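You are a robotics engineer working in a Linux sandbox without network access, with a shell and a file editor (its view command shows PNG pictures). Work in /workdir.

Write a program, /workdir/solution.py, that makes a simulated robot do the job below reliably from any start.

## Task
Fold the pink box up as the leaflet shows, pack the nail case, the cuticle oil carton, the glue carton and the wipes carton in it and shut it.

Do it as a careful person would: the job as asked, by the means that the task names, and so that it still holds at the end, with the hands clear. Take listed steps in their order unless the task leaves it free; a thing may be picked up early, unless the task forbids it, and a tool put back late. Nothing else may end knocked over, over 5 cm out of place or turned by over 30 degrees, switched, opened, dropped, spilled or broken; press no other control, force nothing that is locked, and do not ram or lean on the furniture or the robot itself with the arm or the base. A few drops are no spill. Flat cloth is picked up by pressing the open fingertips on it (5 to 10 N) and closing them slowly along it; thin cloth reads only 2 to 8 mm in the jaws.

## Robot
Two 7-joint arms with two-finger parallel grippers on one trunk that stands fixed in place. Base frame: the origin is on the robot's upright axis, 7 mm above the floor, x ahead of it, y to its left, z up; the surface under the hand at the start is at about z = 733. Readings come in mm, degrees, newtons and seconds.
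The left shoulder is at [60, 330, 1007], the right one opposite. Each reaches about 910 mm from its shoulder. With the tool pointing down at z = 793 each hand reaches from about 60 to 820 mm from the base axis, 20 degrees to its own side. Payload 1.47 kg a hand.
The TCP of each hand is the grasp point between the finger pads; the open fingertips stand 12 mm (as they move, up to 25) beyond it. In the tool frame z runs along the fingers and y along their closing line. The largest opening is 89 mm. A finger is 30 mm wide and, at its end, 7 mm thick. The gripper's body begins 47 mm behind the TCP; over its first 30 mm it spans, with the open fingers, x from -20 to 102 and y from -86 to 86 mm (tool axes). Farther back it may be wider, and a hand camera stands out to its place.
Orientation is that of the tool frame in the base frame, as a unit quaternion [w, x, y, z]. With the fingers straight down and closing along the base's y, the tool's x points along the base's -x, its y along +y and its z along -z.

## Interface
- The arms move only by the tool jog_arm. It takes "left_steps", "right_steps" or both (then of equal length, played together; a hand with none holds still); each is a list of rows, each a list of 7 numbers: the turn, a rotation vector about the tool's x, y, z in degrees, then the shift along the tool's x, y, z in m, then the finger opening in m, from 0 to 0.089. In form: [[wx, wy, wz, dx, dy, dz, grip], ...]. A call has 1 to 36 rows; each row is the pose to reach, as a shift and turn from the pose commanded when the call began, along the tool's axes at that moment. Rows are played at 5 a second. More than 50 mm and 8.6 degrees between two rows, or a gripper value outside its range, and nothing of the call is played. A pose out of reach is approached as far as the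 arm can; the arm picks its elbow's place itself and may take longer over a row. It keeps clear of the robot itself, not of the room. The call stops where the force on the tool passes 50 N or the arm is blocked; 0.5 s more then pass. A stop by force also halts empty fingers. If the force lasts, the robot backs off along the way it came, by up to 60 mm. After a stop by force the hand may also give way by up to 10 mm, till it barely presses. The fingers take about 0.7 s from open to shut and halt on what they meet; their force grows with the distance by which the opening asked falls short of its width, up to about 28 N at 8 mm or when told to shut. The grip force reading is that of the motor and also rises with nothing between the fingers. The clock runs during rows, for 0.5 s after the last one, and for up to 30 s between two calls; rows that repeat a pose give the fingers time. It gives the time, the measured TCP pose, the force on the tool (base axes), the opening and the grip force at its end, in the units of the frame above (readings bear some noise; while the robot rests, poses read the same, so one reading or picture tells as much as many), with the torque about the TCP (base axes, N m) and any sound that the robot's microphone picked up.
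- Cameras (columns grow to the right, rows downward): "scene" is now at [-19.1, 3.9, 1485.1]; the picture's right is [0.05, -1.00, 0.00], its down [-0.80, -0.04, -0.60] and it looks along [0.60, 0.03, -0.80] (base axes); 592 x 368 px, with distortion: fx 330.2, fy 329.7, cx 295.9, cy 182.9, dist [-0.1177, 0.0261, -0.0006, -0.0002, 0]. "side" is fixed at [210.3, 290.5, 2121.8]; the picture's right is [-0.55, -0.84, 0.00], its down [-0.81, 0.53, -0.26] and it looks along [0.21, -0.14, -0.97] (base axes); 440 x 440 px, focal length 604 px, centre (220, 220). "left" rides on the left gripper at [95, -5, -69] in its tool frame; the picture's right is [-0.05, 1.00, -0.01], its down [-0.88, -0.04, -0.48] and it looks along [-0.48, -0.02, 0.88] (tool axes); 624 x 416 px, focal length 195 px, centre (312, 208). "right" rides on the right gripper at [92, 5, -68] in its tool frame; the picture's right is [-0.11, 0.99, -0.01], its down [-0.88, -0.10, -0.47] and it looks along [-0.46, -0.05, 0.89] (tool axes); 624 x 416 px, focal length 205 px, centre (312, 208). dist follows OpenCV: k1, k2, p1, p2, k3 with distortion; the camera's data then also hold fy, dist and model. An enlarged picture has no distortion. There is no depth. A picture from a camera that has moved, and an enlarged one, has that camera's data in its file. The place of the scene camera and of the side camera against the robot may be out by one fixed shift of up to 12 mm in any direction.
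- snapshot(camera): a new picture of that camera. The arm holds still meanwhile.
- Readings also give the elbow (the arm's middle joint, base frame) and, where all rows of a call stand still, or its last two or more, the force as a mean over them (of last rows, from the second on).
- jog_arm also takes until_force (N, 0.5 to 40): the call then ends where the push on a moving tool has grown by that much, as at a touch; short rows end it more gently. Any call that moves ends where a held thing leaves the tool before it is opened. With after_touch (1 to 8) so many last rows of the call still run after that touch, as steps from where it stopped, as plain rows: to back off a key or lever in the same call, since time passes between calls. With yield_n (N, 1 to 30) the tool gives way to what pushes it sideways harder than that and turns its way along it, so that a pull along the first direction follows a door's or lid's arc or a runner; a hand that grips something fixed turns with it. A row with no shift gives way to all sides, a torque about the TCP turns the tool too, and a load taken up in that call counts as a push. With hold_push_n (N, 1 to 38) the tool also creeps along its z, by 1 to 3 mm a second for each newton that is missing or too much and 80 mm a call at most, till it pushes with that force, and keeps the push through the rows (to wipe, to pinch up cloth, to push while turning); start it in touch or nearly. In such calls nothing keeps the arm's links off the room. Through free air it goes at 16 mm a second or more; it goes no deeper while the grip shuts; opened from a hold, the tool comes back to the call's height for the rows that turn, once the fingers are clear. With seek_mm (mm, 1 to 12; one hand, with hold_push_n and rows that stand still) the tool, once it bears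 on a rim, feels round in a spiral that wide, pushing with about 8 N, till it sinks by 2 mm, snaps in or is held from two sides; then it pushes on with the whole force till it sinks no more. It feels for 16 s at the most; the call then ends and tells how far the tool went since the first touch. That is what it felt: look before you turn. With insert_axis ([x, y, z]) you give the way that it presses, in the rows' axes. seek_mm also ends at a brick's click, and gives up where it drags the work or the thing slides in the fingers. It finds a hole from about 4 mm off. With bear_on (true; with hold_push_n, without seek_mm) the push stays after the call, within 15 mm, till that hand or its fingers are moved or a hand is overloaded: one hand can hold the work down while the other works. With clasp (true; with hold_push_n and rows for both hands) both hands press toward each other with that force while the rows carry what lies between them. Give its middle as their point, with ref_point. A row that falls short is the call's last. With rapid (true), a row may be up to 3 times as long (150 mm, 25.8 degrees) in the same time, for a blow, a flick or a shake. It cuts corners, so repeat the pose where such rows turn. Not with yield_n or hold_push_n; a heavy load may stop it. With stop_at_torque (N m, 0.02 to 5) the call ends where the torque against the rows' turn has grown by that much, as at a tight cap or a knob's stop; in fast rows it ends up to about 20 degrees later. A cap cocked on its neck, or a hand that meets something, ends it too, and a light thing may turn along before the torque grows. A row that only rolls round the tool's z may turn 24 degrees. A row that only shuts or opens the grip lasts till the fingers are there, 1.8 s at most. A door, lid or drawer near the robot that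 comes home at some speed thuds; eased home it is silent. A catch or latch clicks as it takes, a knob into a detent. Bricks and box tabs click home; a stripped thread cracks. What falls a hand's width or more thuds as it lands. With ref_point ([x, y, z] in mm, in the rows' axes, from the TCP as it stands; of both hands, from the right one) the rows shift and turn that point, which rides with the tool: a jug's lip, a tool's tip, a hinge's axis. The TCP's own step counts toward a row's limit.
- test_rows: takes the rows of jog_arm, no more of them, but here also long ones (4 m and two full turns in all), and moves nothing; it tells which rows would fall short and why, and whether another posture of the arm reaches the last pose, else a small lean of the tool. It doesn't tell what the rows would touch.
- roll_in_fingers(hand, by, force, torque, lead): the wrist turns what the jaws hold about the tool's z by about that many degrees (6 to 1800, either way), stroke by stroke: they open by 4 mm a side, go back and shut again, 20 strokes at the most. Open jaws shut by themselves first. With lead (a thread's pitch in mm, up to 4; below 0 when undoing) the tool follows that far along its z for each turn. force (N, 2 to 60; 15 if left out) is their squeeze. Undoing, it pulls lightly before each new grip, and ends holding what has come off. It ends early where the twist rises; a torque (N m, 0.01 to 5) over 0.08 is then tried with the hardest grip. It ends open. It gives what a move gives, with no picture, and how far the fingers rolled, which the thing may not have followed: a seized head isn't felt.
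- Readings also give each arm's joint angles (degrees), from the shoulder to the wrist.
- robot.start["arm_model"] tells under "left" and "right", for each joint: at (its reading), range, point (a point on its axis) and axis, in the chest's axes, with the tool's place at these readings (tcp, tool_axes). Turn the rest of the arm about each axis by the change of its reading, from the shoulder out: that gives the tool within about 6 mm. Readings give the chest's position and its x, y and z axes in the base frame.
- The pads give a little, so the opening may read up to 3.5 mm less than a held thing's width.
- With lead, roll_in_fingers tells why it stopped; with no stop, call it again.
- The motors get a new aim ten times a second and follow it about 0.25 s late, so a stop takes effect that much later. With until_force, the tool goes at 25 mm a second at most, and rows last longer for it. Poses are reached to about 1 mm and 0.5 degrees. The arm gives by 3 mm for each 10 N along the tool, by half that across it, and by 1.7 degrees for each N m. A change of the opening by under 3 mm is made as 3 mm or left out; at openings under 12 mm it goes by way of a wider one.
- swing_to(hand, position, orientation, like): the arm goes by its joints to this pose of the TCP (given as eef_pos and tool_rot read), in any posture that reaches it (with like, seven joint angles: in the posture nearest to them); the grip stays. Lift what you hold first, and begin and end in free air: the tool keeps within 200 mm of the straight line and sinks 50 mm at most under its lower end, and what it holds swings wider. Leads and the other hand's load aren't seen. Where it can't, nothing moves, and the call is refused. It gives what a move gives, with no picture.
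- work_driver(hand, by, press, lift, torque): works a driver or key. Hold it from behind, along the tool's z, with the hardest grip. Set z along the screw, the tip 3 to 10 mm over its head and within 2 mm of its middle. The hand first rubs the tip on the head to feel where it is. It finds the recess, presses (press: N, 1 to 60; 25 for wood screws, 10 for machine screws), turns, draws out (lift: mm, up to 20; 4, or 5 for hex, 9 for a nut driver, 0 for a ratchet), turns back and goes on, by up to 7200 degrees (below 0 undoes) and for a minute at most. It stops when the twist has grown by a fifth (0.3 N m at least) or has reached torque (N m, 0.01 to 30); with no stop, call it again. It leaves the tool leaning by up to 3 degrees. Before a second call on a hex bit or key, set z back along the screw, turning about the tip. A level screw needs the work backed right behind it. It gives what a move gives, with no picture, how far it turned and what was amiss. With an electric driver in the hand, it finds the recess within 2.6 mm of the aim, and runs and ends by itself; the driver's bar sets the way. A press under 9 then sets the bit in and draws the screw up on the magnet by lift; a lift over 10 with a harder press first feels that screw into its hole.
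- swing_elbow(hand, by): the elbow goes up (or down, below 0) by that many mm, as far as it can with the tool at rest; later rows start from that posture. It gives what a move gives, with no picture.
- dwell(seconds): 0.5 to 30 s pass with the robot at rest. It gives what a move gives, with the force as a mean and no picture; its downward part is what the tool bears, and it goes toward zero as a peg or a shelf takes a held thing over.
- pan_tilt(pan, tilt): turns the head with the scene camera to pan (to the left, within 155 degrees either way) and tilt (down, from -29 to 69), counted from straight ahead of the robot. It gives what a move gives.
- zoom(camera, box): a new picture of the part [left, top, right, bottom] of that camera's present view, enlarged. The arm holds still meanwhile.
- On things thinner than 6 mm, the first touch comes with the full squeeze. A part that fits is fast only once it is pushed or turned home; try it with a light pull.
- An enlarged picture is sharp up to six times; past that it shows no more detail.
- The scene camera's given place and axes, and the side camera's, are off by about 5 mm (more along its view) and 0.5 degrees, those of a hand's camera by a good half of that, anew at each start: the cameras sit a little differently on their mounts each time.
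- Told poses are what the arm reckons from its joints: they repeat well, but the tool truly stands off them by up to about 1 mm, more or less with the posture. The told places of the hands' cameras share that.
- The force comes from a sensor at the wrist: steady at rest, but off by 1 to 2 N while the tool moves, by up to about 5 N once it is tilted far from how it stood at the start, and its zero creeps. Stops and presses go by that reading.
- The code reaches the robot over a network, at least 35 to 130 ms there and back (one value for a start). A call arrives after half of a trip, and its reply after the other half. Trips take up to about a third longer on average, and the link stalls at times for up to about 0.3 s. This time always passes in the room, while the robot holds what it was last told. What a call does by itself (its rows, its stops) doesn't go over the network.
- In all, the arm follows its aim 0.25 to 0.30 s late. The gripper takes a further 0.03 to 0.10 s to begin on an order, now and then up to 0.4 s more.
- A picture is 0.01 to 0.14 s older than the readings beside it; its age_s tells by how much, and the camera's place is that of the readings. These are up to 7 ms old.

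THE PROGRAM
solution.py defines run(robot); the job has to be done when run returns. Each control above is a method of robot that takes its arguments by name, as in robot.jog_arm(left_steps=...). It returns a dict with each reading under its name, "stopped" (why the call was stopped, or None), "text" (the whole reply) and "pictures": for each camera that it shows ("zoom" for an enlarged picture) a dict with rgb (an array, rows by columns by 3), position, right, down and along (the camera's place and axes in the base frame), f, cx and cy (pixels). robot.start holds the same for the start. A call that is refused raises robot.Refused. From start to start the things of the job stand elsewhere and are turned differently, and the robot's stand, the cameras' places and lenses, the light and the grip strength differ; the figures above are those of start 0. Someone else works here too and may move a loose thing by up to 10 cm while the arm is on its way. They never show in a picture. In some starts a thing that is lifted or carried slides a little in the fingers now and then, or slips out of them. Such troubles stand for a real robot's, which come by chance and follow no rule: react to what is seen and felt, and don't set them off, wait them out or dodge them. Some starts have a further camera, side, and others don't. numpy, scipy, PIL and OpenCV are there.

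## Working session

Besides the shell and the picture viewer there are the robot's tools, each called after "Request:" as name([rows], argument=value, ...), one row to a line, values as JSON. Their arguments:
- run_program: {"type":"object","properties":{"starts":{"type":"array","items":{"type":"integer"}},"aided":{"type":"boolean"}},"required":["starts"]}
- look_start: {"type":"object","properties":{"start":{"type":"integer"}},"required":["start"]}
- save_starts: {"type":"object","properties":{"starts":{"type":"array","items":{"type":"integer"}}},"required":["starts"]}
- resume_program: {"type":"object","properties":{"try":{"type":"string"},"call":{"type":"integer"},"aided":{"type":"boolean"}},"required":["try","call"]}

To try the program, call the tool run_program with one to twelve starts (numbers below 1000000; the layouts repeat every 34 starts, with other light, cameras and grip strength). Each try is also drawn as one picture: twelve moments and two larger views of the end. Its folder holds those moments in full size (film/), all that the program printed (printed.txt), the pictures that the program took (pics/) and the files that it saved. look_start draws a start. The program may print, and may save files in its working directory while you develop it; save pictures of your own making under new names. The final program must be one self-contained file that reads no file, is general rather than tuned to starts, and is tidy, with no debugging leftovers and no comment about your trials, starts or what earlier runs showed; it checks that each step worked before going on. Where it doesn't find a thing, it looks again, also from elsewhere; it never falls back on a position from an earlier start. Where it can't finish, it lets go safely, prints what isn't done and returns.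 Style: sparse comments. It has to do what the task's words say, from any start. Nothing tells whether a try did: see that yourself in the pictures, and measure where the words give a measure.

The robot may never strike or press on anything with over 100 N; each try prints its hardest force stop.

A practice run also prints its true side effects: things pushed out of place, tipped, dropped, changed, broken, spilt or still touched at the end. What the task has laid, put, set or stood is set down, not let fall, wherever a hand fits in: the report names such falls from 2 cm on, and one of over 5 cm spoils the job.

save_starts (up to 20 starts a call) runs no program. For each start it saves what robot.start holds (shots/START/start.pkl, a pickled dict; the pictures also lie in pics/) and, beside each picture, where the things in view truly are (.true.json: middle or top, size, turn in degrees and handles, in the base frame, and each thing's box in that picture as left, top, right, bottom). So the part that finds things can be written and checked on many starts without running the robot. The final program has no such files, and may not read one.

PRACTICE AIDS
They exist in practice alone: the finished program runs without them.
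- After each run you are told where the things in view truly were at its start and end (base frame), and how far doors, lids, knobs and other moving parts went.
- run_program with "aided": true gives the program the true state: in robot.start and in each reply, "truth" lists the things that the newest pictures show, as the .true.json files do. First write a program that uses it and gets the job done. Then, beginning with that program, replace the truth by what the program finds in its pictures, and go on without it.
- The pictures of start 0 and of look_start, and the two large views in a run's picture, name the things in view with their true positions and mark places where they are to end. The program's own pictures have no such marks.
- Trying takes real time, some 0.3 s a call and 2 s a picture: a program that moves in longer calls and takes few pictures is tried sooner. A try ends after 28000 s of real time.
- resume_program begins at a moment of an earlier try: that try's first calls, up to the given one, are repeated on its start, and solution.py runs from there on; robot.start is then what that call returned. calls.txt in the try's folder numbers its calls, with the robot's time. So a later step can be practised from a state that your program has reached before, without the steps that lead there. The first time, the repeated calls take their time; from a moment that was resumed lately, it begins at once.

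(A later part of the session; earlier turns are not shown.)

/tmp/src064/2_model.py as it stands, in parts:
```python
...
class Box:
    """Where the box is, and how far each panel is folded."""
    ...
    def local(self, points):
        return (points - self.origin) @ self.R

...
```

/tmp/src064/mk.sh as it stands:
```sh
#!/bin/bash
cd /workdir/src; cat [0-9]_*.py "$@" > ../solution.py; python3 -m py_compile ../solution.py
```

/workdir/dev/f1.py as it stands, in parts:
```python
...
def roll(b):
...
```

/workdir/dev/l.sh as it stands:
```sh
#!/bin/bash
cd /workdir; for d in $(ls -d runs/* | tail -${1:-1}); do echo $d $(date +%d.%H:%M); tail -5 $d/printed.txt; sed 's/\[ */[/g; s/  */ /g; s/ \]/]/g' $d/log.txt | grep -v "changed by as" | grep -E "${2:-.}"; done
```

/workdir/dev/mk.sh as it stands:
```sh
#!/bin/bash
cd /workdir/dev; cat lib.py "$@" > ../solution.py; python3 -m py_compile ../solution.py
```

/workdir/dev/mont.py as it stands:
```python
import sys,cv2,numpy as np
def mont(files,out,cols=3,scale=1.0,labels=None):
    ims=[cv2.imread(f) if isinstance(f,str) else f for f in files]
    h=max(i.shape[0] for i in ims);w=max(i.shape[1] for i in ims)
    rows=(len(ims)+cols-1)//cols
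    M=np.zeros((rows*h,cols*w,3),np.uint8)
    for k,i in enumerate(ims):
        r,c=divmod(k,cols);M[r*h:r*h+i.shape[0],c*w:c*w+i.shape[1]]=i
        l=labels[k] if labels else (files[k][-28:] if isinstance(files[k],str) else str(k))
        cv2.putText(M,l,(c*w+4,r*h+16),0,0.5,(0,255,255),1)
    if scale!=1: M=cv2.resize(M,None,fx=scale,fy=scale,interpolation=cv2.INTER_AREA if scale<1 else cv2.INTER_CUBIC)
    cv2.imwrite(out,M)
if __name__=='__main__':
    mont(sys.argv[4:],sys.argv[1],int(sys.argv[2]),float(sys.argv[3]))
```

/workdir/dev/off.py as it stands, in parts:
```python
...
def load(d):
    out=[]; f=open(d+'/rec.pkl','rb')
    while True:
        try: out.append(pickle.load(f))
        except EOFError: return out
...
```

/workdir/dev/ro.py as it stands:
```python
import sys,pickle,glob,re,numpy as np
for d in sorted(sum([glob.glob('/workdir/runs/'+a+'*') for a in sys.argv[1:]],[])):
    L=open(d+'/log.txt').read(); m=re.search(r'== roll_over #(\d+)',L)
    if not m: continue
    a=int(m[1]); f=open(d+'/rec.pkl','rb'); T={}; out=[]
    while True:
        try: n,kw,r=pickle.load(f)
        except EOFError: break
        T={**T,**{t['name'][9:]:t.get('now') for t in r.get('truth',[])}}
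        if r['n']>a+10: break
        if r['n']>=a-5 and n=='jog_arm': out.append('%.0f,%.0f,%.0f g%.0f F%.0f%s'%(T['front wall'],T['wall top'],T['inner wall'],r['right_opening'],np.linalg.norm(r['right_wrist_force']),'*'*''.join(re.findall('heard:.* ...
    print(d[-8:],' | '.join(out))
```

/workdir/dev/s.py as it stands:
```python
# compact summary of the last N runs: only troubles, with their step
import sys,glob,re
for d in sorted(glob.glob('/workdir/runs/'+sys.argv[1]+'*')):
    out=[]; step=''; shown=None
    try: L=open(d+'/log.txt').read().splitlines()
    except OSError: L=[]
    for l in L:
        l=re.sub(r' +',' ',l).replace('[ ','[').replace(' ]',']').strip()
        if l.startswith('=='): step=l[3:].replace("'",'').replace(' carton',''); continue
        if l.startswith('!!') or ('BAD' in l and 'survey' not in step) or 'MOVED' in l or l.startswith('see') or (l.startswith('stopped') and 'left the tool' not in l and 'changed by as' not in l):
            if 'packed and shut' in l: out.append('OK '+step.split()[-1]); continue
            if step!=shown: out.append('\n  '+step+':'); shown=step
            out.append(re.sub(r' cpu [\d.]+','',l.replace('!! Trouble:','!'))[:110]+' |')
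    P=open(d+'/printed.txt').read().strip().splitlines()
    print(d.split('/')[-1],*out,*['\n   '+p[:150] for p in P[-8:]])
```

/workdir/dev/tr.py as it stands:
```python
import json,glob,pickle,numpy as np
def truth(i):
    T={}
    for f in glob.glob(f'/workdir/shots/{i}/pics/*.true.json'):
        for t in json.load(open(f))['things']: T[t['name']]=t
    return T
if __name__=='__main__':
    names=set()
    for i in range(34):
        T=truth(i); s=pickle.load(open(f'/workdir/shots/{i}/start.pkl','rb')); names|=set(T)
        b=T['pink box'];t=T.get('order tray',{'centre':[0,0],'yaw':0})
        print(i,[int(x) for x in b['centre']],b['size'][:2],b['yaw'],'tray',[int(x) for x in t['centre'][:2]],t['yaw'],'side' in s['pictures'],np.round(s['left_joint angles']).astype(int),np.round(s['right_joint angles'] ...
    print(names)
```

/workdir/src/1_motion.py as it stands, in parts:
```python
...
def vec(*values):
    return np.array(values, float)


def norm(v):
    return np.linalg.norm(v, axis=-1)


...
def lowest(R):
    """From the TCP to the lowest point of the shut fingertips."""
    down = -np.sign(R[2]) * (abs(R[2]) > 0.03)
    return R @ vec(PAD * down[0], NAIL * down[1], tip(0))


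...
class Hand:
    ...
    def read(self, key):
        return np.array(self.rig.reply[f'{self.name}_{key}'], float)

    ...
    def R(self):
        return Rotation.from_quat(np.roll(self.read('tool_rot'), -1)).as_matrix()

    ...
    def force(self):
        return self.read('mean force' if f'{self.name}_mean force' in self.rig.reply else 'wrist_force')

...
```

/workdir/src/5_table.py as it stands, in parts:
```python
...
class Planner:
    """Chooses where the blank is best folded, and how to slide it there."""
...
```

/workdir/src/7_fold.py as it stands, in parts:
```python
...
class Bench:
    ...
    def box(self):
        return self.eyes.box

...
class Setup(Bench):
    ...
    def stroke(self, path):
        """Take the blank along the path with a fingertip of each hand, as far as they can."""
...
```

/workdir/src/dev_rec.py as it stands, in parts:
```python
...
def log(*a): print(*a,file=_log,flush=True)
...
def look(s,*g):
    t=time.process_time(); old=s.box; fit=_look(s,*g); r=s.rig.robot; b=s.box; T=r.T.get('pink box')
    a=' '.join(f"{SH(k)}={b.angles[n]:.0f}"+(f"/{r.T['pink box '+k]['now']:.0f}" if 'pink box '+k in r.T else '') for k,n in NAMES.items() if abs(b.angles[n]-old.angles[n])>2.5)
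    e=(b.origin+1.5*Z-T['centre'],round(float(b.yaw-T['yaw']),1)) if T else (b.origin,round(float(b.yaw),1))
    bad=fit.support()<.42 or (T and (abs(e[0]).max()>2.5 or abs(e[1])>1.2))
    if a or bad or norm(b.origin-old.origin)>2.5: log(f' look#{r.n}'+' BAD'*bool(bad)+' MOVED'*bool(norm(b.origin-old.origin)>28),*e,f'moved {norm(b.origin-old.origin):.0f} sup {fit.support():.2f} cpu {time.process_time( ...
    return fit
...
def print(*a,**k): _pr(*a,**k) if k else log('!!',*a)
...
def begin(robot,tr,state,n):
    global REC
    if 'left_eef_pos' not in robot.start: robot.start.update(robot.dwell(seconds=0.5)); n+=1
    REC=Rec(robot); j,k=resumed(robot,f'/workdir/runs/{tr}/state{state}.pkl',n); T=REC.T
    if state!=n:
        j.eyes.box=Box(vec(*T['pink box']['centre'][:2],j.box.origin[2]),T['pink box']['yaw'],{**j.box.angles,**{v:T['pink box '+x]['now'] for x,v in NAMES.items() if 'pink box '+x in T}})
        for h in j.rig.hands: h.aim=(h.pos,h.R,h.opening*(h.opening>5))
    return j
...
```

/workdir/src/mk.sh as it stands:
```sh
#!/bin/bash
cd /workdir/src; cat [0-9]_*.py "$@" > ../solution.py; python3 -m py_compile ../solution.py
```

Request:
run_program(starts=[41,43,56,59,61,35], aided=true)

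```text
start 41: the program ran to its end; ended at 518 s after 297 calls; force stops 0; side effects: none; picture: runs/068_start41/film.png
truly, at the start (base frame, mm): pink box middle [645.0, 252.0, 747.0], turned 14.0 degrees; nail case middle [658.0, -238.0, 758.0], turned -154.0 degrees; pink box inside top [645.0, 253.0, 748.0], turned 14.0 degrees; cuticle oil carton middle [572.0, -133.0, 762.0], turned 45.0 degrees; glue carton middle [641.0, -164.0, 759.0], turned 49.0 degrees; wipes carton middle [559.0, -80.0, 758.0], turned 37.0 degrees; order tray middle [610.0, -163.0, 750.0], turned 137.0 degrees; pink box left side middle [538.0, 225.0, 747.0], turned to 0.0 degrees (shut 90.0, open 0.0); pink box left back ear middle [510.0, 336.0, 747.0], turned to 0.0 degrees (shut 90.0, open 0.0); pink box left front ear middle [567.0, 111.0, 747.0], turned to 0.0 degrees (shut 90.0, open 0.0); pink box left lid wing middle [491.0, 450.0, 747.0], turned to 0.0 degrees (shut 90.0, open 0.0); pink box back wall middle [617.0, 364.0, 747.0], turned to -0.0 degrees (shut 90.0, open 0.0); pink box front wall middle [673.0, 139.0, 747.0], turned to -0.0 degrees (shut 90.0, open 0.0); pink box wall top middle [680.0, 113.0, 747.0], turned to -0.0 degrees (shut 90.0, open 0.0); pink box inner wall middle [687.0, 87.0, 747.0], turned to 0.0 degrees (shut 90.0, open 0.0); pink box lid middle [590.0, 471.0, 747.0], turned to -0.0 degrees (shut 90.0, open 0.0)
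truly, at the end (base frame, mm): pink box middle [626.0, 211.0, 747.0], turned 18.0 degrees; nail case middle [658.0, -238.0, 758.0], turned -154.0 degrees; pink box inside top [625.0, 212.0, 748.0], turned 18.0 degrees; cuticle oil carton middle [572.0, -133.0, 762.0], turned 45.0 degrees; glue carton middle [641.0, -164.0, 759.0], turned 49.0 degrees; wipes carton middle [559.0, -80.0, 758.0], turned 37.0 degrees; pink box wall top middle [654.0, 127.0, 796.0], turned to 80.7 degrees (shut 90.0, open 0.0); pink box inner wall middle [652.0, 130.0, 772.0], turned to 98.4 degrees (shut 90.0, open 0.0); pink box front wall middle [655.0, 124.0, 771.0], turned to 89.5 degrees (shut 90.0, open 0.0); pink box left front ear middle [599.0, 109.0, 771.0], turned to 89.6 degrees (shut 90.0, open 0.0); pink box right front ear middle [708.0, 145.0, 771.0], turned to 89.6 degrees (shut 90.0, open 0.0); pink box left side middle [544.0, 183.0, 771.0], turned to 90.5 degrees (shut 90.0, open 0.0); pink box right side middle [708.0, 238.0, 771.0], turned to 89.2 degrees (shut 90.0, open 0.0); pink box left back ear middle [542.0, 275.0, 771.0], turned to 91.7 degrees (shut 90.0, open 0.0); pink box right back ear middle [655.0, 313.0, 771.0], turned to 91.1 degrees (shut 90.0, open 0.0); pink box back wall middle [591.0, 317.0, 761.0], turned to 34.5 degrees (shut 90.0, open 0.0)
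truly, parts that move: pink box left side turns from 90 (shut) to 0 (open) degrees: 0 at the start, 0 to 151.8 on the way, 90.5 at the end; pink box left back ear turns from 90 (shut) to 0 (open) degrees: 0 at the start, -49 to 160.2 on the way, 91.7 at the end; pink box left front ear turns from 90 (shut) to 0 (open) degrees: 0 at the start, -49 to 160.5 on the way, 89.6 at the end; pink box left lid wing turns from 90 (shut) to 0 (open) degrees: 0 at the start, 0 to 157.4 on the way, 90.5 at the end; pink box back wall turns from 90 (shut) to 0 (open) degrees: -0 at the start, -0 to 89.4 on the way, 34.5 at the end; pink box front wall turns from 90 (shut) to 0 (open) degrees: -0 at the start, -0.7 to 90.6 on the way, 89.5 at the end; pink box wall top turns from 90 (shut) to 0 (open) degrees: -0 at the start, -0.1 to 96.7 on the way, 80.7 at the end; pink box inner wall turns from 90 (shut) to 0 (open) degrees: 0 at the start, -0.1 to 109.3 on the way, 98.4 at the end

start 43: the program ran to its end; ended at 731 s after 480 calls; force stops 0; side effects: none; picture: runs/068_start43/film.png
truly, at the start (base frame, mm): pink box middle [499.0, 432.0, 734.0], turned 11.0 degrees; nail case middle [583.0, -37.0, 746.0], turned 42.0 degrees; pink box inside top [498.0, 433.0, 736.0], turned 11.0 degrees; cuticle oil carton middle [565.0, 35.0, 749.0], turned -141.0 degrees; glue carton middle [528.0, 80.0, 747.0], turned -163.0 degrees; wipes carton middle [527.0, 154.0, 746.0], turned 160.0 degrees; pink box front wall middle [520.0, 318.0, 734.0], turned to -0.0 degrees (shut 90.0, open 0.0); pink box left side middle [390.0, 411.0, 734.0], turned to 0.0 degrees (shut 90.0, open 0.0); pink box right side middle [607.0, 453.0, 734.0], turned to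 0.0 degrees (shut 90.0, open 0.0); pink box wall top middle [525.0, 291.0, 734.0], turned to -0.0 degrees (shut 90.0, open 0.0); pink box back wall middle [477.0, 545.0, 734.0], turned to -0.0 degrees (shut 90.0, open 0.0); pink box left front ear middle [412.0, 296.0, 734.0], turned to -0.0 degrees (shut 90.0, open 0.0); pink box inner wall middle [530.0, 265.0, 734.0], turned to 0.0 degrees (shut 90.0, open 0.0); pink box right front ear middle [629.0, 337.0, 734.0], turned to -0.0 degrees (shut 90.0, open 0.0); pink box left back ear middle [368.0, 524.0, 734.0], turned to 0.0 degrees (shut 90.0, open 0.0); pink box right back ear middle [585.0, 566.0, 734.0], turned to 0.0 degrees (shut 90.0, open 0.0)
truly, at the end (base frame, mm): pink box middle [422.0, 317.0, 734.0], turned 5.0 degrees; nail case middle [385.0, 346.0, 745.0], turned 5.0 degrees; pink box inside top [422.0, 319.0, 736.0], turned 5.0 degrees; cuticle oil carton middle [403.0, 276.0, 748.0], turned -175.0 degrees; glue carton middle [453.0, 365.0, 746.0], turned -175.0 degrees; wipes carton middle [460.0, 320.0, 745.0], turned -175.0 degrees; pink box right lid wing middle [504.0, 328.0, 765.0], turned to 89.6 degrees (shut 90.0, open 0.0); pink box lid middle [421.0, 324.0, 784.0], turned to 91.7 degrees (shut 90.0, open 0.0); pink box right side middle [508.0, 325.0, 759.0], turned to 89.8 degrees (shut 90.0, open 0.0); pink box wall top middle [430.0, 229.0, 783.0], turned to 83.3 degrees (shut 90.0, open 0.0); pink box right back ear middle [474.0, 411.0, 759.0], turned to 89.4 degrees (shut 90.0, open 0.0); pink box right front ear middle [487.0, 234.0, 759.0], turned to 89.6 degrees (shut 90.0, open 0.0); pink box lid flap middle [429.0, 237.0, 766.0], turned to 87.6 degrees (shut 90.0,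 open 0.0); box leaflet middle [803.0, 407.0, 866.0], turned -67.0 degrees; pink box inner wall middle [430.0, 233.0, 760.0], turned to 95.9 degrees (shut 90.0, open 0.0); pink box front wall middle [430.0, 226.0, 759.0], turned to 89.4 degrees (shut 90.0, open 0.0)
truly, parts that move: pink box front wall turns from 90 (shut) to 0 (open) degrees: -0 at the start, -0.7 to 90.5 on the way, 89.4 at the end; pink box left side turns from 90 (shut) to 0 (open) degrees: 0 at the start, 0 to 149.8 on the way, 89.4 at the end; pink box right side turns from 90 (shut) to 0 (open) degrees: 0 at the start, 0 to 152.6 on the way, 89.8 at the end; pink box wall top turns from 90 (shut) to 0 (open) degrees: -0 at the start, -0.1 to 91.2 on the way, 83.3 at the end; pink box back wall turns from 90 (shut) to 0 (open) degrees: -0 at the start, -0 to 89.3 on the way, 87.3 at the end; pink box left front ear turns from 90 (shut) to 0 (open) degrees: -0 at the start, -41.6 to 160.1 on the way, 89.6 at the end; pink box inner wall turns from 90 (shut) to 0 (open) degrees: 0 at the start, -1.2 to 108.9 on the way, 95.9 at the end; pink box right front ear turns from 90 (shut) to 0 (open) degrees: -0 at the start, -51.1 to 160 on the way, 89.6 at the end

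start 56: the program ran to its end; ended at 719 s after 540 calls; force stops 0; side effects: none; picture: runs/068_start56/film.png
truly, at the start (base frame, mm): pink box middle [513.0, 364.0, 740.0], turned -17.0 degrees; nail case middle [617.0, -37.0, 751.0], turned -26.0 degrees; pink box inside top [514.0, 366.0, 741.0], turned -17.0 degrees; cuticle oil carton middle [572.0, 9.0, 755.0], turned 73.0 degrees; glue carton middle [520.0, 44.0, 752.0], turned -147.0 degrees; wipes carton middle [447.0, 67.0, 751.0], turned -124.0 degrees; pink box left back ear middle [440.0, 506.0, 740.0], turned to 0.0 degrees (shut 90.0, open 0.0); pink box left side middle [407.0, 395.0, 740.0], turned to 0.0 degrees (shut 90.0, open 0.0); order tray middle [545.0, 22.0, 743.0], turned 151.0 degrees; pink box back wall middle [546.0, 475.0, 740.0], turned to -0.0 degrees (shut 90.0, open 0.0); pink box left lid wing middle [482.0, 613.0, 740.0], turned to 0.0 degrees (shut 90.0, open 0.0); pink box lid middle [578.0, 581.0, 740.0], turned to 0.0 degrees (shut 90.0, open 0.0); pink box left front ear middle [374.0, 283.0, 740.0], turned to -0.0 degrees (shut 90.0, open 0.0); pink box right back ear middle [652.0, 443.0, 740.0], turned to 0.0 degrees (shut 90.0, open 0.0); pink box front wall middle [480.0, 253.0, 740.0], turned to -0.0 degrees (shut 90.0, open 0.0); pink box right side middle [619.0, 332.0, 740.0], turned to 0.0 degrees (shut 90.0, open 0.0)
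truly, at the end (base frame, mm): pink box middle [463.0, 363.0, 740.0], turned -2.0 degrees; nail case middle [617.0, -37.0, 751.0], turned -26.0 degrees; pink box inside top [463.0, 365.0, 742.0], turned -2.0 degrees; cuticle oil carton middle [572.0, 9.0, 755.0], turned 73.0 degrees; glue carton middle [520.0, 44.0, 752.0], turned -147.0 degrees; wipes carton middle [447.0, 67.0, 751.0], turned -124.0 degrees; pink box inner wall middle [457.0, 193.0, 740.0], turned to 0.0 degrees (shut 90.0, open 0.0); pink box left lid wing middle [370.0, 596.0, 740.0], turned to -0.0 degrees (shut 90.0, open 0.0); pink box right front ear middle [569.0, 242.0, 740.0], turned to -0.0 degrees (shut 90.0, open 0.0); pink box wall top middle [458.0, 220.0, 740.0], turned to -0.0 degrees (shut 90.0, open 0.0); pink box left back ear middle [356.0, 482.0, 740.0], turned to 0.0 degrees (shut 90.0, open 0.0); pink box front wall middle [459.0, 247.0, 740.0], turned to -0.0 degrees (shut 90.0, open 0.0); order tray middle [545.0, 22.0, 743.0], turned 151.0 degrees; pink box lid middle [471.0, 589.0, 740.0], turned to 0.0 degrees (shut 90.0, open 0.0); pink box back wall middle [467.0, 479.0, 740.0], turned to -0.0 degrees (shut 90.0, open 0.0); pink box left side middle [352.0, 367.0, 740.0], turned to -0.0 degrees (shut 90.0, open 0.0)
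truly, parts that move: pink box left back ear turns from 90 (shut) to 0 (open) degrees: 0 at the start, 0 to 0 on the way, 0 at the end; pink box left side turns from 90 (shut) to 0 (open) degrees: 0 at the start, 0 to 0 on the way, -0 at the end; pink box back wall turns from 90 (shut) to 0 (open) degrees: -0 at the start, -0 to -0 on the way, -0 at the end; pink box left lid wing turns from 90 (shut) to 0 (open) degrees: 0 at the start, 0 to 0 on the way, -0 at the end; pink box lid turns from 90 (shut) to 0 (open) degrees: 0 at the start, 0 to 0 on the way, 0 at the end; pink box left front ear turns from 90 (shut) to 0 (open) degrees: -0 at the start, -0 to -0 on the way, 0 at the end; pink box right back ear turns from 90 (shut) to 0 (open) degrees: 0 at the start, 0 to 0 on the way, 0 at the end; pink box front wall turns from 90 (shut) to 0 (open) degrees: -0 at the start, -0 to -0 on the way, -0 at the end

start 59: the program ran to its end; ended at 649 s after 427 calls; force stops 0; side effects: none; picture: runs/068_start59/film.png
truly, at the start (base frame, mm): pink box middle [544.0, 410.0, 733.0], turned -8.0 degrees; nail case middle [692.0, 55.0, 745.0], turned 180.0 degrees; pink box inside top [545.0, 412.0, 735.0], turned -8.0 degrees; cuticle oil carton middle [647.0, -7.0, 748.0], turned -64.0 degrees; glue carton middle [587.0, -26.0, 746.0], turned -134.0 degrees; wipes carton middle [528.0, -84.0, 745.0], turned 122.0 degrees; pink box left side middle [435.0, 426.0, 733.0], turned to 0.0 degrees (shut 90.0, open 0.0); pink box left back ear middle [451.0, 540.0, 733.0], turned to 0.0 degrees (shut 90.0, open 0.0); pink box back wall middle [561.0, 525.0, 733.0], turned to -0.0 degrees (shut 90.0, open 0.0); pink box left front ear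 middle [418.0, 309.0, 733.0], turned to -0.0 degrees (shut 90.0, open 0.0); pink box front wall middle [528.0, 295.0, 733.0], turned to -0.0 degrees (shut 90.0, open 0.0); pink box right side middle [654.0, 394.0, 733.0], turned to 0.0 degrees (shut 90.0, open 0.0); pink box wall top middle [524.0, 268.0, 733.0], turned to -0.0 degrees (shut 90.0, open 0.0); pink box right back ear middle [670.0, 509.0, 733.0], turned to 0.0 degrees (shut 90.0, open 0.0); pink box inner wall middle [520.0, 242.0, 733.0], turned to 0.0 degrees (shut 90.0, open 0.0); pink box left lid wing middle [477.0, 651.0, 733.0], turned to 0.0 degrees (shut 90.0, open 0.0)
truly, at the end (base frame, mm): pink box middle [540.0, 217.0, 733.0], turned -12.0 degrees; nail case middle [513.0, 257.0, 744.0], turned -12.0 degrees; pink box inside top [540.0, 219.0, 735.0], turned -12.0 degrees; cuticle oil carton middle [507.0, 182.0, 747.0], turned 168.0 degrees; glue carton middle [582.0, 255.0, 745.0], turned 169.0 degrees; wipes carton middle [576.0, 208.0, 744.0], turned 168.0 degrees; pink box lid middle [541.0, 224.0, 783.0], turned to 91.9 degrees (shut 90.0, open 0.0); pink box back wall middle [559.0, 308.0, 757.0], turned to 87.3 degrees (shut 90.0, open 0.0); pink box left back ear middle [500.0, 316.0, 757.0], turned to 89.4 degrees (shut 90.0, open 0.0); pink box right back ear middle [617.0, 291.0, 757.0], turned to 89.4 degrees (shut 90.0, open 0.0); pink box left lid wing middle [461.0, 237.0, 764.0], turned to 90.6 degrees (shut 90.0, open 0.0); pink box right lid wing middle [621.0, 204.0, 764.0], turned to 90.0 degrees (shut 90.0, open 0.0); pink box left side middle [455.0, 235.0, 757.0], turned to 90.0 degrees (shut 90.0, open 0.0); pink box right side middle [625.0, 199.0, 757.0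], turned to 89.7 degrees (shut 90.0, open 0.0); pink box wall top middle [522.0, 130.0, 782.0], turned to 86.5 degrees (shut 90.0, open 0.0); pink box lid flap middle [524.0, 138.0, 764.0], turned to 87.6 degrees (shut 90.0, open 0.0)
truly, parts that move: pink box left side turns from 90 (shut) to 0 (open) degrees: 0 at the start, 0 to 152.2 on the way, 90 at the end; pink box left back ear turns from 90 (shut) to 0 (open) degrees: 0 at the start, -50.1 to 160.1 on the way, 89.4 at the end; pink box back wall turns from 90 (shut) to 0 (open) degrees: -0 at the start, -0 to 89.6 on the way, 87.3 at the end; pink box left front ear turns from 90 (shut) to 0 (open) degrees: -0 at the start, -50.2 to 160.4 on the way, 89.6 at the end; pink box front wall turns from 90 (shut) to 0 (open) degrees: -0 at the start, -0.5 to 90.5 on the way, 89.4 at the end; pink box right side turns from 90 (shut) to 0 (open) degrees: 0 at the start, 0 to 151.5 on the way, 89.7 at the end; pink box wall top turns from 90 (shut) to 0 (open) degrees: -0 at the start, -0.1 to 96.8 on the way, 86.5 at the end; pink box right back ear turns from 90 (shut) to 0 (open) degrees: 0 at the start, -47 to 159.2 on the way, 89.4 at the end

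start 61: the program ran to its end; ended at 640 s after 404 calls; force stops 0; side effects: none; picture: runs/068_start61/film.png
truly, at the start (base frame, mm): pink box middle [508.0, 245.0, 751.0], turned -152.0 degrees; nail case middle [466.0, -192.0, 763.0], turned 128.0 degrees; pink box inside top [509.0, 243.0, 753.0], turned -152.0 degrees; cuticle oil carton middle [540.0, -179.0, 766.0], turned 85.0 degrees; glue carton middle [593.0, -220.0, 764.0], turned 57.0 degrees; wipes carton middle [672.0, -194.0, 763.0], turned 75.0 degrees; order tray middle [561.0, -195.0, 754.0], turned -7.0 degrees; pink box right side middle [410.0, 193.0, 751.0], turned to 0.0 degrees (shut 90.0, open 0.0); pink box right lid wing middle [525.0, -5.0, 751.0], turned to 0.0 degrees (shut 90.0, open 0.0); pink box right back ear middle [464.0, 91.0, 751.0], turned to 0.0 degrees (shut 90.0, open 0.0); pink box right front ear middle [356.0, 298.0, 751.0], turned to -0.0 degrees (shut 90.0, open 0.0); pink box back wall middle [562.0, 142.0, 751.0], turned to -0.0 degrees (shut 90.0, open 0.0); pink box front wall middle [455.0, 347.0, 751.0], turned to -0.0 degrees (shut 90.0, open 0.0); pink box wall top middle [442.0, 372.0, 751.0], turned to -0.0 degrees (shut 90.0, open 0.0); pink box lid flap middle [662.0, -50.0, 751.0], turned to 0.0 degrees (shut 90.0, open 0.0); pink box inner wall middle [430.0, 395.0, 751.0], turned to 0.0 degrees (shut 90.0, open 0.0)
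truly, at the end (base frame, mm): pink box middle [477.0, 145.0, 751.0], turned -13.0 degrees; nail case middle [452.0, 183.0, 762.0], turned 167.0 degrees; cuticle oil carton middle [445.0, 110.0, 765.0], turned -13.0 degrees; glue carton middle [520.0, 182.0, 763.0], turned -13.0 degrees; wipes carton middle [513.0, 135.0, 762.0], turned -14.0 degrees; pink box back wall middle [499.0, 235.0, 775.0], turned to 87.3 degrees (shut 90.0, open 0.0); order tray middle [561.0, -195.0, 754.0], turned -7.0 degrees; pink box lid middle [479.0, 152.0, 800.0], turned to 92.1 degrees (shut 90.0, open 0.0); pink box left back ear middle [440.0, 245.0, 775.0], turned to 89.4 degrees (shut 90.0, open 0.0); pink box right lid wing middle [558.0, 130.0, 781.0], turned to 88.8 degrees (shut 90.0, open 0.0); pink box right side middle [562.0, 125.0, 775.0], turned to 89.3 degrees (shut 90.0, open 0.0); pink box wall top middle [457.0, 59.0, 800.0], turned to 82.8 degrees (shut 90.0, open 0.0); pink box left lid wing middle [398.0, 167.0, 781.0], turned to 89.1 degrees (shut 90.0, open 0.0); pink box right front ear middle [513.0, 46.0, 776.0], turned to 89.6 degrees (shut 90.0, open 0.0); pink box left side middle [393.0, 165.0, 775.0], turned to 90.4 degrees (shut 90.0, open 0.0); pink box front wall middle [456.0, 56.0, 775.0], turned to 89.5 degrees (shut 90.0, open 0.0)
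truly, parts that move: pink box right side turns from 90 (shut) to 0 (open) degrees: 0 at the start, 0 to 150.6 on the way, 89.3 at the end; pink box right lid wing turns from 90 (shut) to 0 (open) degrees: 0 at the start, 0 to 157.8 on the way, 88.8 at the end; pink box right back ear turns from 90 (shut) to 0 (open) degrees: 0 at the start, -43.7 to 160.2 on the way, 89.4 at the end; pink box right front ear turns from 90 (shut) to 0 (open) degrees: -0 at the start, -43.8 to 159.3 on the way, 89.6 at the end; pink box back wall turns from 90 (shut) to 0 (open) degrees: -0 at the start, -0 to 89.6 on the way, 87.3 at the end; pink box front wall turns from 90 (shut) to 0 (open) degrees: -0 at the start, -0.5 to 90.5 on the way, 89.5 at the end; pink box wall top turns from 90 (shut) to 0 (open) degrees: -0 at the start, -0.1 to 96.8 on the way, 82.8 at the end; pink box lid flap turns from 90 (shut) to 0 (open) degrees: 0 at the start, -4.1 to 109.5 on the way, 87.1 at the end

start 35: the program ran to its end; ended at 623 s after 407 calls; force stops 0; side effects: none; picture: runs/068_start35/film.png
truly, at the start (base frame, mm): pink box middle [430.0, 24.0, 738.0], turned -10.0 degrees; nail case middle [489.0, -237.0, 749.0], turned -170.0 degrees; pink box inside top [430.0, 25.0, 739.0], turned -10.0 degrees; cuticle oil carton middle [553.0, -226.0, 752.0], turned 112.0 degrees; glue carton middle [592.0, -199.0, 750.0], turned 121.0 degrees; wipes carton middle [648.0, -156.0, 749.0], turned 165.0 degrees; pink box back wall middle [450.0, 138.0, 738.0], turned to -0.0 degrees (shut 90.0, open 0.0); pink box right side middle [539.0, 4.0, 738.0], turned to 0.0 degrees (shut 90.0, open 0.0); pink box right back ear middle [559.0, 118.0, 738.0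], turned to 0.0 degrees (shut 90.0, open 0.0); pink box left side middle [321.0, 43.0, 738.0], turned to 0.0 degrees (shut 90.0, open 0.0); pink box left back ear middle [341.0, 156.0, 738.0], turned to 0.0 degrees (shut 90.0, open 0.0); pink box front wall middle [410.0, -90.0, 738.0], turned to -0.0 degrees (shut 90.0, open 0.0); pink box lid middle [470.0, 246.0, 738.0], turned to 0.0 degrees (shut 90.0, open 0.0); pink box right front ear middle [518.0, -111.0, 738.0], turned to -0.0 degrees (shut 90.0, open 0.0); pink box wall top middle [405.0, -117.0, 738.0], turned to -0.0 degrees (shut 90.0, open 0.0); pink box right lid wing middle [569.0, 232.0, 738.0], turned to 0.0 degrees (shut 90.0, open 0.0)
truly, at the end (base frame, mm): pink box middle [437.0, 82.0, 738.0], turned -11.0 degrees; nail case middle [409.0, 119.0, 748.0], turned 169.0 degrees; pink box inside top [437.0, 83.0, 739.0], turned -11.0 degrees; cuticle oil carton middle [406.0, 45.0, 751.0], turned 169.0 degrees; glue carton middle [480.0, 119.0, 749.0], turned 169.0 degrees; wipes carton middle [472.0, 72.0, 748.0], turned 169.0 degrees; box leaflet middle [756.0, 181.0, 869.0], turned -93.0 degrees; order tray middle [571.0, -219.0, 741.0], turned 22.0 degrees; pink box wall top middle [420.0, -5.0, 786.0], turned to 82.4 degrees (shut 90.0, open 0.0); pink box right front ear middle [476.0, -16.0, 762.0], turned to 89.6 degrees (shut 90.0, open 0.0); pink box back wall middle [455.0, 173.0, 762.0], turned to 87.3 degrees (shut 90.0, open 0.0); pink box lid flap middle [421.0, 3.0, 771.0], turned to 87.0 degrees (shut 90.0, open 0.0); pink box front wall middle [419.0, -8.0, 762.0], turned to 89.5 degrees (shut 90.0, open 0.0); pink box inner wall middle [420.0, -2.0, 763.0], turned to 97.9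 degrees (shut 90.0, open 0.0); pink box left back ear middle [395.0, 180.0, 762.0], turned to 89.4 degrees (shut 90.0, open 0.0); pink box right lid wing middle [518.0, 69.0, 769.0], turned to 90.7 degrees (shut 90.0, open 0.0)
truly, parts that move: pink box back wall turns from 90 (shut) to 0 (open) degrees: -0 at the start, -0 to 89.5 on the way, 87.3 at the end; pink box right side turns from 90 (shut) to 0 (open) degrees: 0 at the start, 0 to 147.6 on the way, 89 at the end; pink box right back ear turns from 90 (shut) to 0 (open) degrees: 0 at the start, -31.6 to 159.8 on the way, 89.4 at the end; pink box left side turns from 90 (shut) to 0 (open) degrees: 0 at the start, 0 to 150.5 on the way, 89.7 at the end; pink box left back ear turns from 90 (shut) to 0 (open) degrees: 0 at the start, -44 to 161.1 on the way, 89.4 at the end; pink box front wall turns from 90 (shut) to 0 (open) degrees: -0 at the start, -0.9 to 90.5 on the way, 89.5 at the end; pink box lid turns from 90 (shut) to 0 (open) degrees: 0 at the start, -1.3 to 91.3 on the way, 91.3 at the end; pink box right front ear turns from 90 (shut) to 0 (open) degrees: -0 at the start, -31.7 to 162.5 on the way, 89.6 at the end
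```

```bash
cd /workdir && python3 dev/s.py 068; python3 dev/ro.py 068; for s in 41 43 56 59 61 35; do echo $s; sed -n '/== slide/,/== side/p' runs/068_start$s/log.txt | cut -c1-70 | head -14; done
```

```text
068_start35 
  side[1] #65 t89: ! it stands at 7 degrees | OK t614
068_start41 
  draw_near #272 t476: ! the right arm fell short | ! the right arm fell short | ! the right arm fell short | ! the right arm fell short | ! the right arm fell short | ! the right arm fell short | !! Not done: bring the box to the items; pack the nail case; pack the cuticle oil carton; pack the glue carton |
068_start43 
  roll_over #198 t313: ! the right arm fell short | 
  pack[cuticle oil] #354 t566: ! a finger met something above the cuticle oil carton | 
  pack[wipes] #426 t650: see#448 wipe [-0.2 0.5 -1.4 -8.3 -1.6] | OK t725
068_start56 
  slide #25 t30 513 364 -16: ! the flat box could not be slid into reach | ! the flat box could not be slid into reach | ! the flat box could not be slid into reach | ! the flat box could not be slid into reach | ! the flat box could not be slid into reach | ! the flat box could not be slid into reach | !! Not done: bring the box into reach; fold up the near side wall; fold up the far side wall; fold in the far  |
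068_start59 
  pack[cuticle oil] #302 t494: ! a finger met something above the cuticle oil carton | OK t643
068_start61 OK t629
_start35 90,78,12 g0 F3 | 50,44,2 g0 F1 | 89,44,2 g89 F4 | 88,97,50 g35 F4 | 89,80,86 g20 F6 | 90,71,109 g9 F4 | 90,74,104 g29 F1 | 90,75,104 g0 F1 | 90,81,98 g0 F1** | 90,81,98 g0 F1
_start41 91,81,11 g0 F4 | 49,45,2 g0 F1 | 89,44,1 g89 F3 | 88,97,51 g35 F3 | 90,71,109 g10 F8 | 90,77,102 g29 F0 | 90,77,102 g0 F0 | 90,81,98 g0 F1** | 90,81,98 g0 F0
_start43 90,76,12 g0 F4 | 50,42,2 g0 F1 | 89,33,-1 g89 F4 | 85,91,15 g53 F13 | 90,76,80 g28 F25 | 90,70,106 g13 F15 | 90,71,109 g9 F14 | 90,72,106 g29 F1 | 90,72,106 g41 F1 | 90,72,106 g41 F1 | 90,72,106 g41 F1 | 90,72,106 g41 F1
_start59 90,79,11 g0 F4 | 50,44,2 g0 F1 | 90,44,2 g89 F4 | 89,97,52 g34 F4 | 90,70,110 g10 F11 | 90,75,104 g29 F1 | 90,75,104 g0 F0 | 90,81,98 g0 F0** | 90,81,98 g0 F1
_start61 90,79,12 g0 F4 | 42,44,1 g0 F1 | 88,44,1 g89 F3 | 89,97,50 g34 F5 | 89,83,82 g21 F6 | 90,71,109 g9 F5 | 90,76,102 g29 F1 | 90,77,102 g0 F0 | 90,82,97 g0 F0** | 90,82,97 g0 F0
41
== slide #25 t28 645 252 14
 look#36 [0.4 0.6 0.8] 0.1 moved 12 sup 0.82 cpu 0.4 
 look#44 [0.2 0.8 0.8] 0.2 moved 5 sup 0.80 cpu 0.4 
 look#52 [0.  1.  0.8] -0.1 moved 3 sup 0.85 cpu 0.2 
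== side[-1] #52 t63
43
== slide #25 t29 498 432 10
 look#37 [ 0.4  0.5 -0.6] -0.4 moved 12 sup 0.77 cpu 0.4 
 look#45 [-0.3 -0.1 -0.6] 0.1 moved 7 sup 0.78 cpu 0.4 
 look#53 [-0.1 -0.2 -0.6] 0.1 moved 6 sup 0.78 cpu 0.4 
 look#63 [-0.4  1.3 -0.6] 0.2 moved 21 sup 0.83 cpu 1.1 
 look#71 [-0.8  1.2  0.4] -0.5 moved 6 sup 0.78 cpu 0.4 
== side[-1] #71 t86
56
== slide #25 t30 513 364 -16
 look#37 [-0.9  0.6 -0.1] 0.2 moved 9 sup 0.88 cpu 0.4 
 look#45 [-0.3  0.7 -0.1] -0.1 moved 11 sup 0.88 cpu 0.4 
 look#53 [-0.1  1.3 -0.1] 0.0 moved 14 sup 0.88 cpu 0.4 
 look#61 [-0.2  0.5 -0.1] -0.3 moved 14 sup 0.87 cpu 0.4 
 look#69 [ 0.   0.5 -0.1] -0.1 moved 12 sup 0.88 cpu 0.4 
 look#77 [-0.3  0.7 -0. ] -0.0 moved 13 sup 0.88 cpu 0.4 
 look#85 [-0.4  1.1 -0. ] -0.2 moved 13 sup 0.88 cpu 0.4 
 look#93 [-0.1  1.3 -0. ] -0.5 moved 15 sup 0.88 cpu 0.4 
 look#101 [ 0.   0.4 -0. ] 0.5 moved 15 sup 0.89 cpu 0.4 
!! Trouble: the flat box could not be slid into reach
 look#113 [-0.2  0.6 -0. ] 0.3 moved 10 sup 0.88 cpu 0.4 
 look#121 [-0.6  1.  -0. ] 0.2 moved 13 sup 0.88 cpu 0.4 
 look#129 [-0.3  1.  -0. ] 0.2 moved 14 sup 0.88 cpu 0.4 
59
== slide #27 t28 544 409 -8
 look#39 [-0.3 -0.6 -0.5] 0.3 moved 12 sup 0.83 cpu 0.4 
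 look#47 [-0.2 -0.1 -0.5] -0.2 moved 5 sup 0.81 cpu 0.4 
== side[-1] #47 t54
61
== slide #25 t27 507 243 -152
 look#36 [ 0.1 -0.2 -0.1] 0.5 moved 18 sup 0.85 cpu 0.4 
 look#47 [ 0.9 -0.2 -0.1] -0.1 moved 16 sup 0.89 cpu 1.0 
 look#55 [-0.1 -0.1 -0.1] 0.1 moved 14 sup 0.90 cpu 0.4 
== side[-1] #55 t75
35
== slide #25 t26 430 24 -9
 look#36 [ 0.6  0.6 -0.3] 0.6 moved 7 sup 0.84 cpu 0.4 
== side[-1] #36 t39
```

```bash
cd /workdir && cat > dev/sk.py <<'EOF'
exec(open('/workdir/dev/off.py').read())
for tag in sys.argv[1:]:
    d=sorted(glob.glob(f'/workdir/runs/{tag}*'))[0]; f=open(d+'/rec.pkl','rb'); T={}; prev=None; k=0
    while k<4:
        try: n,kw,r=pickle.load(f)
        except EOFError: break
        T0=T; T={**T,**{t['name']:t for t in r.get('truth',[])}}
        if r['n']>80: break
        if n=='jog_arm' and r['n']>25 and 'left_steps' in kw and 'right_steps' in kw:
            B=lambda T:Box(vec(*T['pink box']['centre'])-1.5*Z,T['pink box']['yaw'])
            a,b=B(T0),B(T)
            if norm(a.origin-b.origin)>0.5 or len(kw['left_steps'])>20:
                k+=1; o=[]
                for h in('left','right'):
                    p=vec(*prev[h+'_eef_pos']); R=Rotation.from_quat(np.roll(prev[h+'_tool_rot'],-1)).as_matrix(); W=np.array(kw[h+'_steps']); P=p+W[:,3:6]@R.T*1000+lowest(R)
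                    low=np.where(a.local(P)[:,2]<-1)[0]
                    if len(low): o+=[h[0],a.local(P[low[0]]),b.local(P[low[-1]])]
                print(tag[-2:],r['n'],len(W),'moved',(b.origin-a.origin)@a.R[:,:2],'%.1f'%(b.yaw-a.yaw),*o)
        if 'left_eef_pos' in r: prev=r
EOF
python3 dev/sk.py 068_start56 068_start59 068_start61 068_start41
```

```text
56 33 36 moved [-51.9 -11.7] 14.0 l [-117.5  156.5   -2.4] [-123.   144.7   -2.3] r [  98.8 -163.1   -3.4] [  83.9 -149.2   -3.1]
56 42 22 moved [ 0.2 -4. ] 1.0 l [-117.3  157.4   -1.8] [-120.2  151.2   -1.9] r [  96.9 -163.2   -4.8] [  81.3 -147.2   -4.7]
56 50 22 moved [ 2.1 -1.9] 0.0 l [-116.4  158.1   -1.7] [-122.6  153.2   -1.8] r [  98.1 -164.2   -4.5] [  80.7 -146.    -4.5]
56 58 22 moved [1. 1.] 0.0 l [-116.7  158.8   -2.3] [-123.9  152.4   -2.3] r [  99.9 -163.7   -3.2] [  81.  -147.2   -3.2]
59 35 36 moved [  4.9 -78.1] 2.0 l [-116.9  158.8   -2.8] [-112.3  136.6   -2.8] r [ 100.  -165.1   -3.2] [  87.9 -167.4   -3.2]
59 44 22 moved [-1.3 -7.2] 1.0 l [110.  158.5  -1.9] [ 97.7 145.6  -1.9] r [-101.7 -165.5   -4.6] [ -93.9 -161.3   -4.6]
61 33 34 moved [ 78.1 -42.7] 21.0 l [-100.  -164.1   -2.1] [ -69.7 -157.8   -2.6] r [118.7 158.7  -3.6] [121.4 153.   -3.6]
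61 41 36 moved [94.  -4.4] 52.0 l [-114.8  153.5   -1.6] [-100.   153.4   -1. ] r [116.2 158.4  -3. ] [102.6 161.7  -2.7]
61 42 24 moved [57.3 22.5] 37.0
61 52 32 moved [56.8 71.4] 28.0 l [-115.5  156.9   -2.4] [-109.6  154.3   -2.4] r [ 102.3 -164.3   -1.4] [ 105.5 -138.8   -5.1]
41 33 28 moved [-23.3 -27.2] 1.0 l [110.8 158.3  -3. ] [ 90.2 145.   -2.8] r [-102.9 -163.    -2.4] [-102.7 -159.5   -2.5]
41 41 22 moved [-5.2 -3.8] 0.0 l [111.4 158.9  -2.6] [ 95.5 149.1  -2.6] r [-102.7 -162.    -2.5] [ -97.4 -155.3   -2.5]
41 49 22 moved [-8.1 -7.1] 4.0 l [ -4.3 117.4  -6.2] [ -8.2 116.4  -6.1] r [ -58.7 -165.1   -5.8] [ -58.7 -166.8   -5.9]
```

```bash
cd /workdir && cat src/dev_e.py; cat > src/dev_e.py <<'EOF'

def run(robot):
    global REC
    j=begin(robot,'068_start59',47,27)
    j.eyes.look(); plan=Planner(j.rig,j.table,j.box)
    tg=j.rig.together
    def together(l,r):
        if len(l)<10: return tg(l,r)
        for a,b in ((0,3),(3,6),(6,10),(10,18),(18,-3),(-3,-2),(-2,-1),(-1,None)):
            tg(l[a:b],r[a:b]); T=REC.T['pink box']; B=Box(vec(*T['centre'][:2],j.box.origin[2]),T['yaw'])
            log(a,*[f"{h.name[0]} aim{B.local(h.aim[0]+lowest(h.aim[1]))} is{B.local(h.pos+lowest(h.R))} F{h.force@B.R}" for h in j.rig.hands])
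    j.rig.together=together
    j.stroke([j.box]+plan.path); j.eyes.look()
EOF
src/mk.sh dev_rec.py dev_e.py
```

```text
def run(robot):
    j=begin(robot,'065_start37',36,43); h=j.left; b=j.box
    for name,z,g in (('vert',(0,0,-1),0),('x8',(0.14,0,-1),0),('x20',(.36,0,-1),0),('y8',(0,-.14,-1),0),('y25',(0,-.47,-1),0),('y38',(0,-.8,-1),0),('xy',(.25,-.25,-1),0),('y25x3',(.05,-.47,-1),0),('vert open',(0,0,-1),30)):
        R=b.R@frame(vec(*z),Y); p=b.at(0,230,CARD)-lowest(R)
        h.move((p+20*Z,R,g),(),3,(p,),(p+h.give@Z*-10,),(),()); out=[]
        for d in (8,8,-16,-8,-8):
            h.move(2,(h.aim[0]+d*b.v,)); f=h.force@b.R; out.append('%.2f(%.0f)'%(f[1]/f[2],f[2]))
        h.shift(20*Z); log(name,*out)
```

Request:
resume_program(try="068_start59", call=27, aided=true)

```text
start 59: the program ran to its end; ended at 45 s after 18 calls; force stops 0; side effects: none; picture: runs/069_start59/film.png
truly, at the start (base frame, mm): pink box middle [544.0, 410.0, 733.0], turned -8.0 degrees; nail case middle [692.0, 55.0, 745.0], turned 180.0 degrees; pink box inside top [545.0, 412.0, 735.0], turned -8.0 degrees; cuticle oil carton middle [647.0, -7.0, 748.0], turned -64.0 degrees; glue carton middle [587.0, -26.0, 746.0], turned -134.0 degrees; wipes carton middle [528.0, -84.0, 745.0], turned 122.0 degrees; pink box left side middle [435.0, 426.0, 733.0], turned to 0.0 degrees (shut 90.0, open 0.0); pink box left back ear middle [451.0, 540.0, 733.0], turned to 0.0 degrees (shut 90.0, open 0.0); pink box back wall middle [561.0, 525.0, 733.0], turned to -0.0 degrees (shut 90.0, open 0.0); pink box left front ear middle [418.0, 309.0, 733.0], turned to -0.0 degrees (shut 90.0, open 0.0); pink box front wall middle [528.0, 295.0, 733.0], turned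 to -0.0 degrees (shut 90.0, open 0.0); pink box right side middle [654.0, 394.0, 733.0], turned to 0.0 degrees (shut 90.0, open 0.0); pink box wall top middle [524.0, 268.0, 733.0], turned to -0.0 degrees (shut 90.0, open 0.0); pink box right back ear middle [670.0, 509.0, 733.0], turned to 0.0 degrees (shut 90.0, open 0.0); pink box inner wall middle [520.0, 242.0, 733.0], turned to 0.0 degrees (shut 90.0, open 0.0); pink box left lid wing middle [477.0, 651.0, 733.0], turned to 0.0 degrees (shut 90.0, open 0.0)
truly, at the end (base frame, mm): pink box middle [537.0, 332.0, 733.0], turned -6.0 degrees; nail case middle [692.0, 55.0, 745.0], turned 180.0 degrees; pink box inside top [537.0, 333.0, 735.0], turned -6.0 degrees; cuticle oil carton middle [647.0, -7.0, 748.0], turned -64.0 degrees; glue carton middle [587.0, -26.0, 746.0], turned -134.0 degrees; wipes carton middle [528.0, -84.0, 745.0], turned 122.0 degrees; pink box left back ear middle [439.0, 458.0, 733.0], turned to -0.0 degrees (shut 90.0, open 0.0); pink box right front ear middle [635.0, 203.0, 733.0], turned to 0.0 degrees (shut 90.0, open 0.0); pink box left lid wing middle [460.0, 570.0, 733.0], turned to -0.0 degrees (shut 90.0, open 0.0); pink box inner wall middle [519.0, 162.0, 733.0], turned to 0.0 degrees (shut 90.0, open 0.0); pink box wall top middle [522.0, 189.0, 733.0], turned to -0.0 degrees (shut 90.0, open 0.0); pink box back wall middle [549.0, 447.0, 733.0], turned to -0.0 degrees (shut 90.0, open 0.0); pink box front wall middle [525.0, 216.0, 733.0], turned to 0.0 degrees (shut 90.0, open 0.0); pink box lid middle [560.0, 557.0, 733.0], turned to 0.0 degrees (shut 90.0, open 0.0); order tray middle [621.0, -4.0, 736.0], turned -147.0 degrees; pink box left side middle [427.0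, 343.0, 733.0], turned to -0.0 degrees (shut 90.0, open 0.0)
truly, parts that move: pink box left side turns from 90 (shut) to 0 (open) degrees: 0 at the start, 0 to 0 on the way, -0 at the end; pink box left back ear turns from 90 (shut) to 0 (open) degrees: 0 at the start, 0 to 0 on the way, -0 at the end; pink box back wall turns from 90 (shut) to 0 (open) degrees: -0 at the start, -0 to -0 on the way, -0 at the end; pink box left front ear turns from 90 (shut) to 0 (open) degrees: -0 at the start, -0 to -0 on the way, 0 at the end; pink box front wall turns from 90 (shut) to 0 (open) degrees: -0 at the start, -0 to -0 on the way, 0 at the end; pink box right side turns from 90 (shut) to 0 (open) degrees: 0 at the start, 0 to 0 on the way, 0 at the end; pink box wall top turns from 90 (shut) to 0 (open) degrees: -0 at the start, -0 to -0 on the way, -0 at the end; pink box right back ear turns from 90 (shut) to 0 (open) degrees: 0 at the start, 0 to 0 on the way, 0 at the end
```

```bash
cd /workdir && dev/l.sh 1
```

```text
runs/069_start59 04.18:36
0 l aim[-114.8 159. 6.] is[-114.9 159.2 6.] F[-0.4 -0.9 0.9] r aim[99.6 -164.2 6.] is[99.9 -163.9 6.8] F[-0.1 -0.3 0.1]
3 l aim[-116.1 158.6 -3.] is[-115.2 159.3 0.4] F[-1.3 -2.5 9.] r aim[99.2 -165. -4.1] is[99.3 -164.2 0.8] F[-1.2 -1.9 5.]
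6 l aim[-112.3 151.7 -3.] is[-112.4 156.1 0.5] F[-0.2 2.4 6.4] r aim[84.2 -153.7 -4.1] is[85. -153. 0.8] F[-0.7 -1.8 5.4]
10 l aim[-115.5 142. -3.] is[-115.2 147. 1.3] F[-1.4 2.7 9.] r aim[83.6 -161.7 -4.1] is[83.3 -158.4 1.2] F[-0.5 2.2 5.]
18 l aim[-115.1 138. -3.] is[-114.5 142.6 2.3] F[-0.9 3.2 9.3] r aim[84. -165.7 -4.1] is[83.1 -161.9 0.9] F[-0.5 2.4 4.8]
-3 l aim[-116.9 142.5 0.] is[-114.4 142.5 2.6] F[1.9 -1.3 6.] r aim[93.7 -170.5 0.] is[93.8 -171.4 0.9] F[-0.6 -1.2 3.]
-2 l aim[-115.8 141.6 4.] is[-116.7 141.6 3.6] F[-0.6 -0.7 1.2] r aim[94.8 -171.4 4.] is[94.4 -171.2 4.1] F[0.2 -0.2 0.3]
-1 l aim[-115.8 141.6 80.] is[-116.3 141.7 80.1] F[-0.3 -0.7 0.9] r aim[94.8 -171.4 80.] is[94.5 -171.9 80.4] F[-0.1 -0.4 0.4]
 look#45 [-0.2 -0.7 -0.5] 0.1 moved 12 sup 0.67 cpu 0.4 
```

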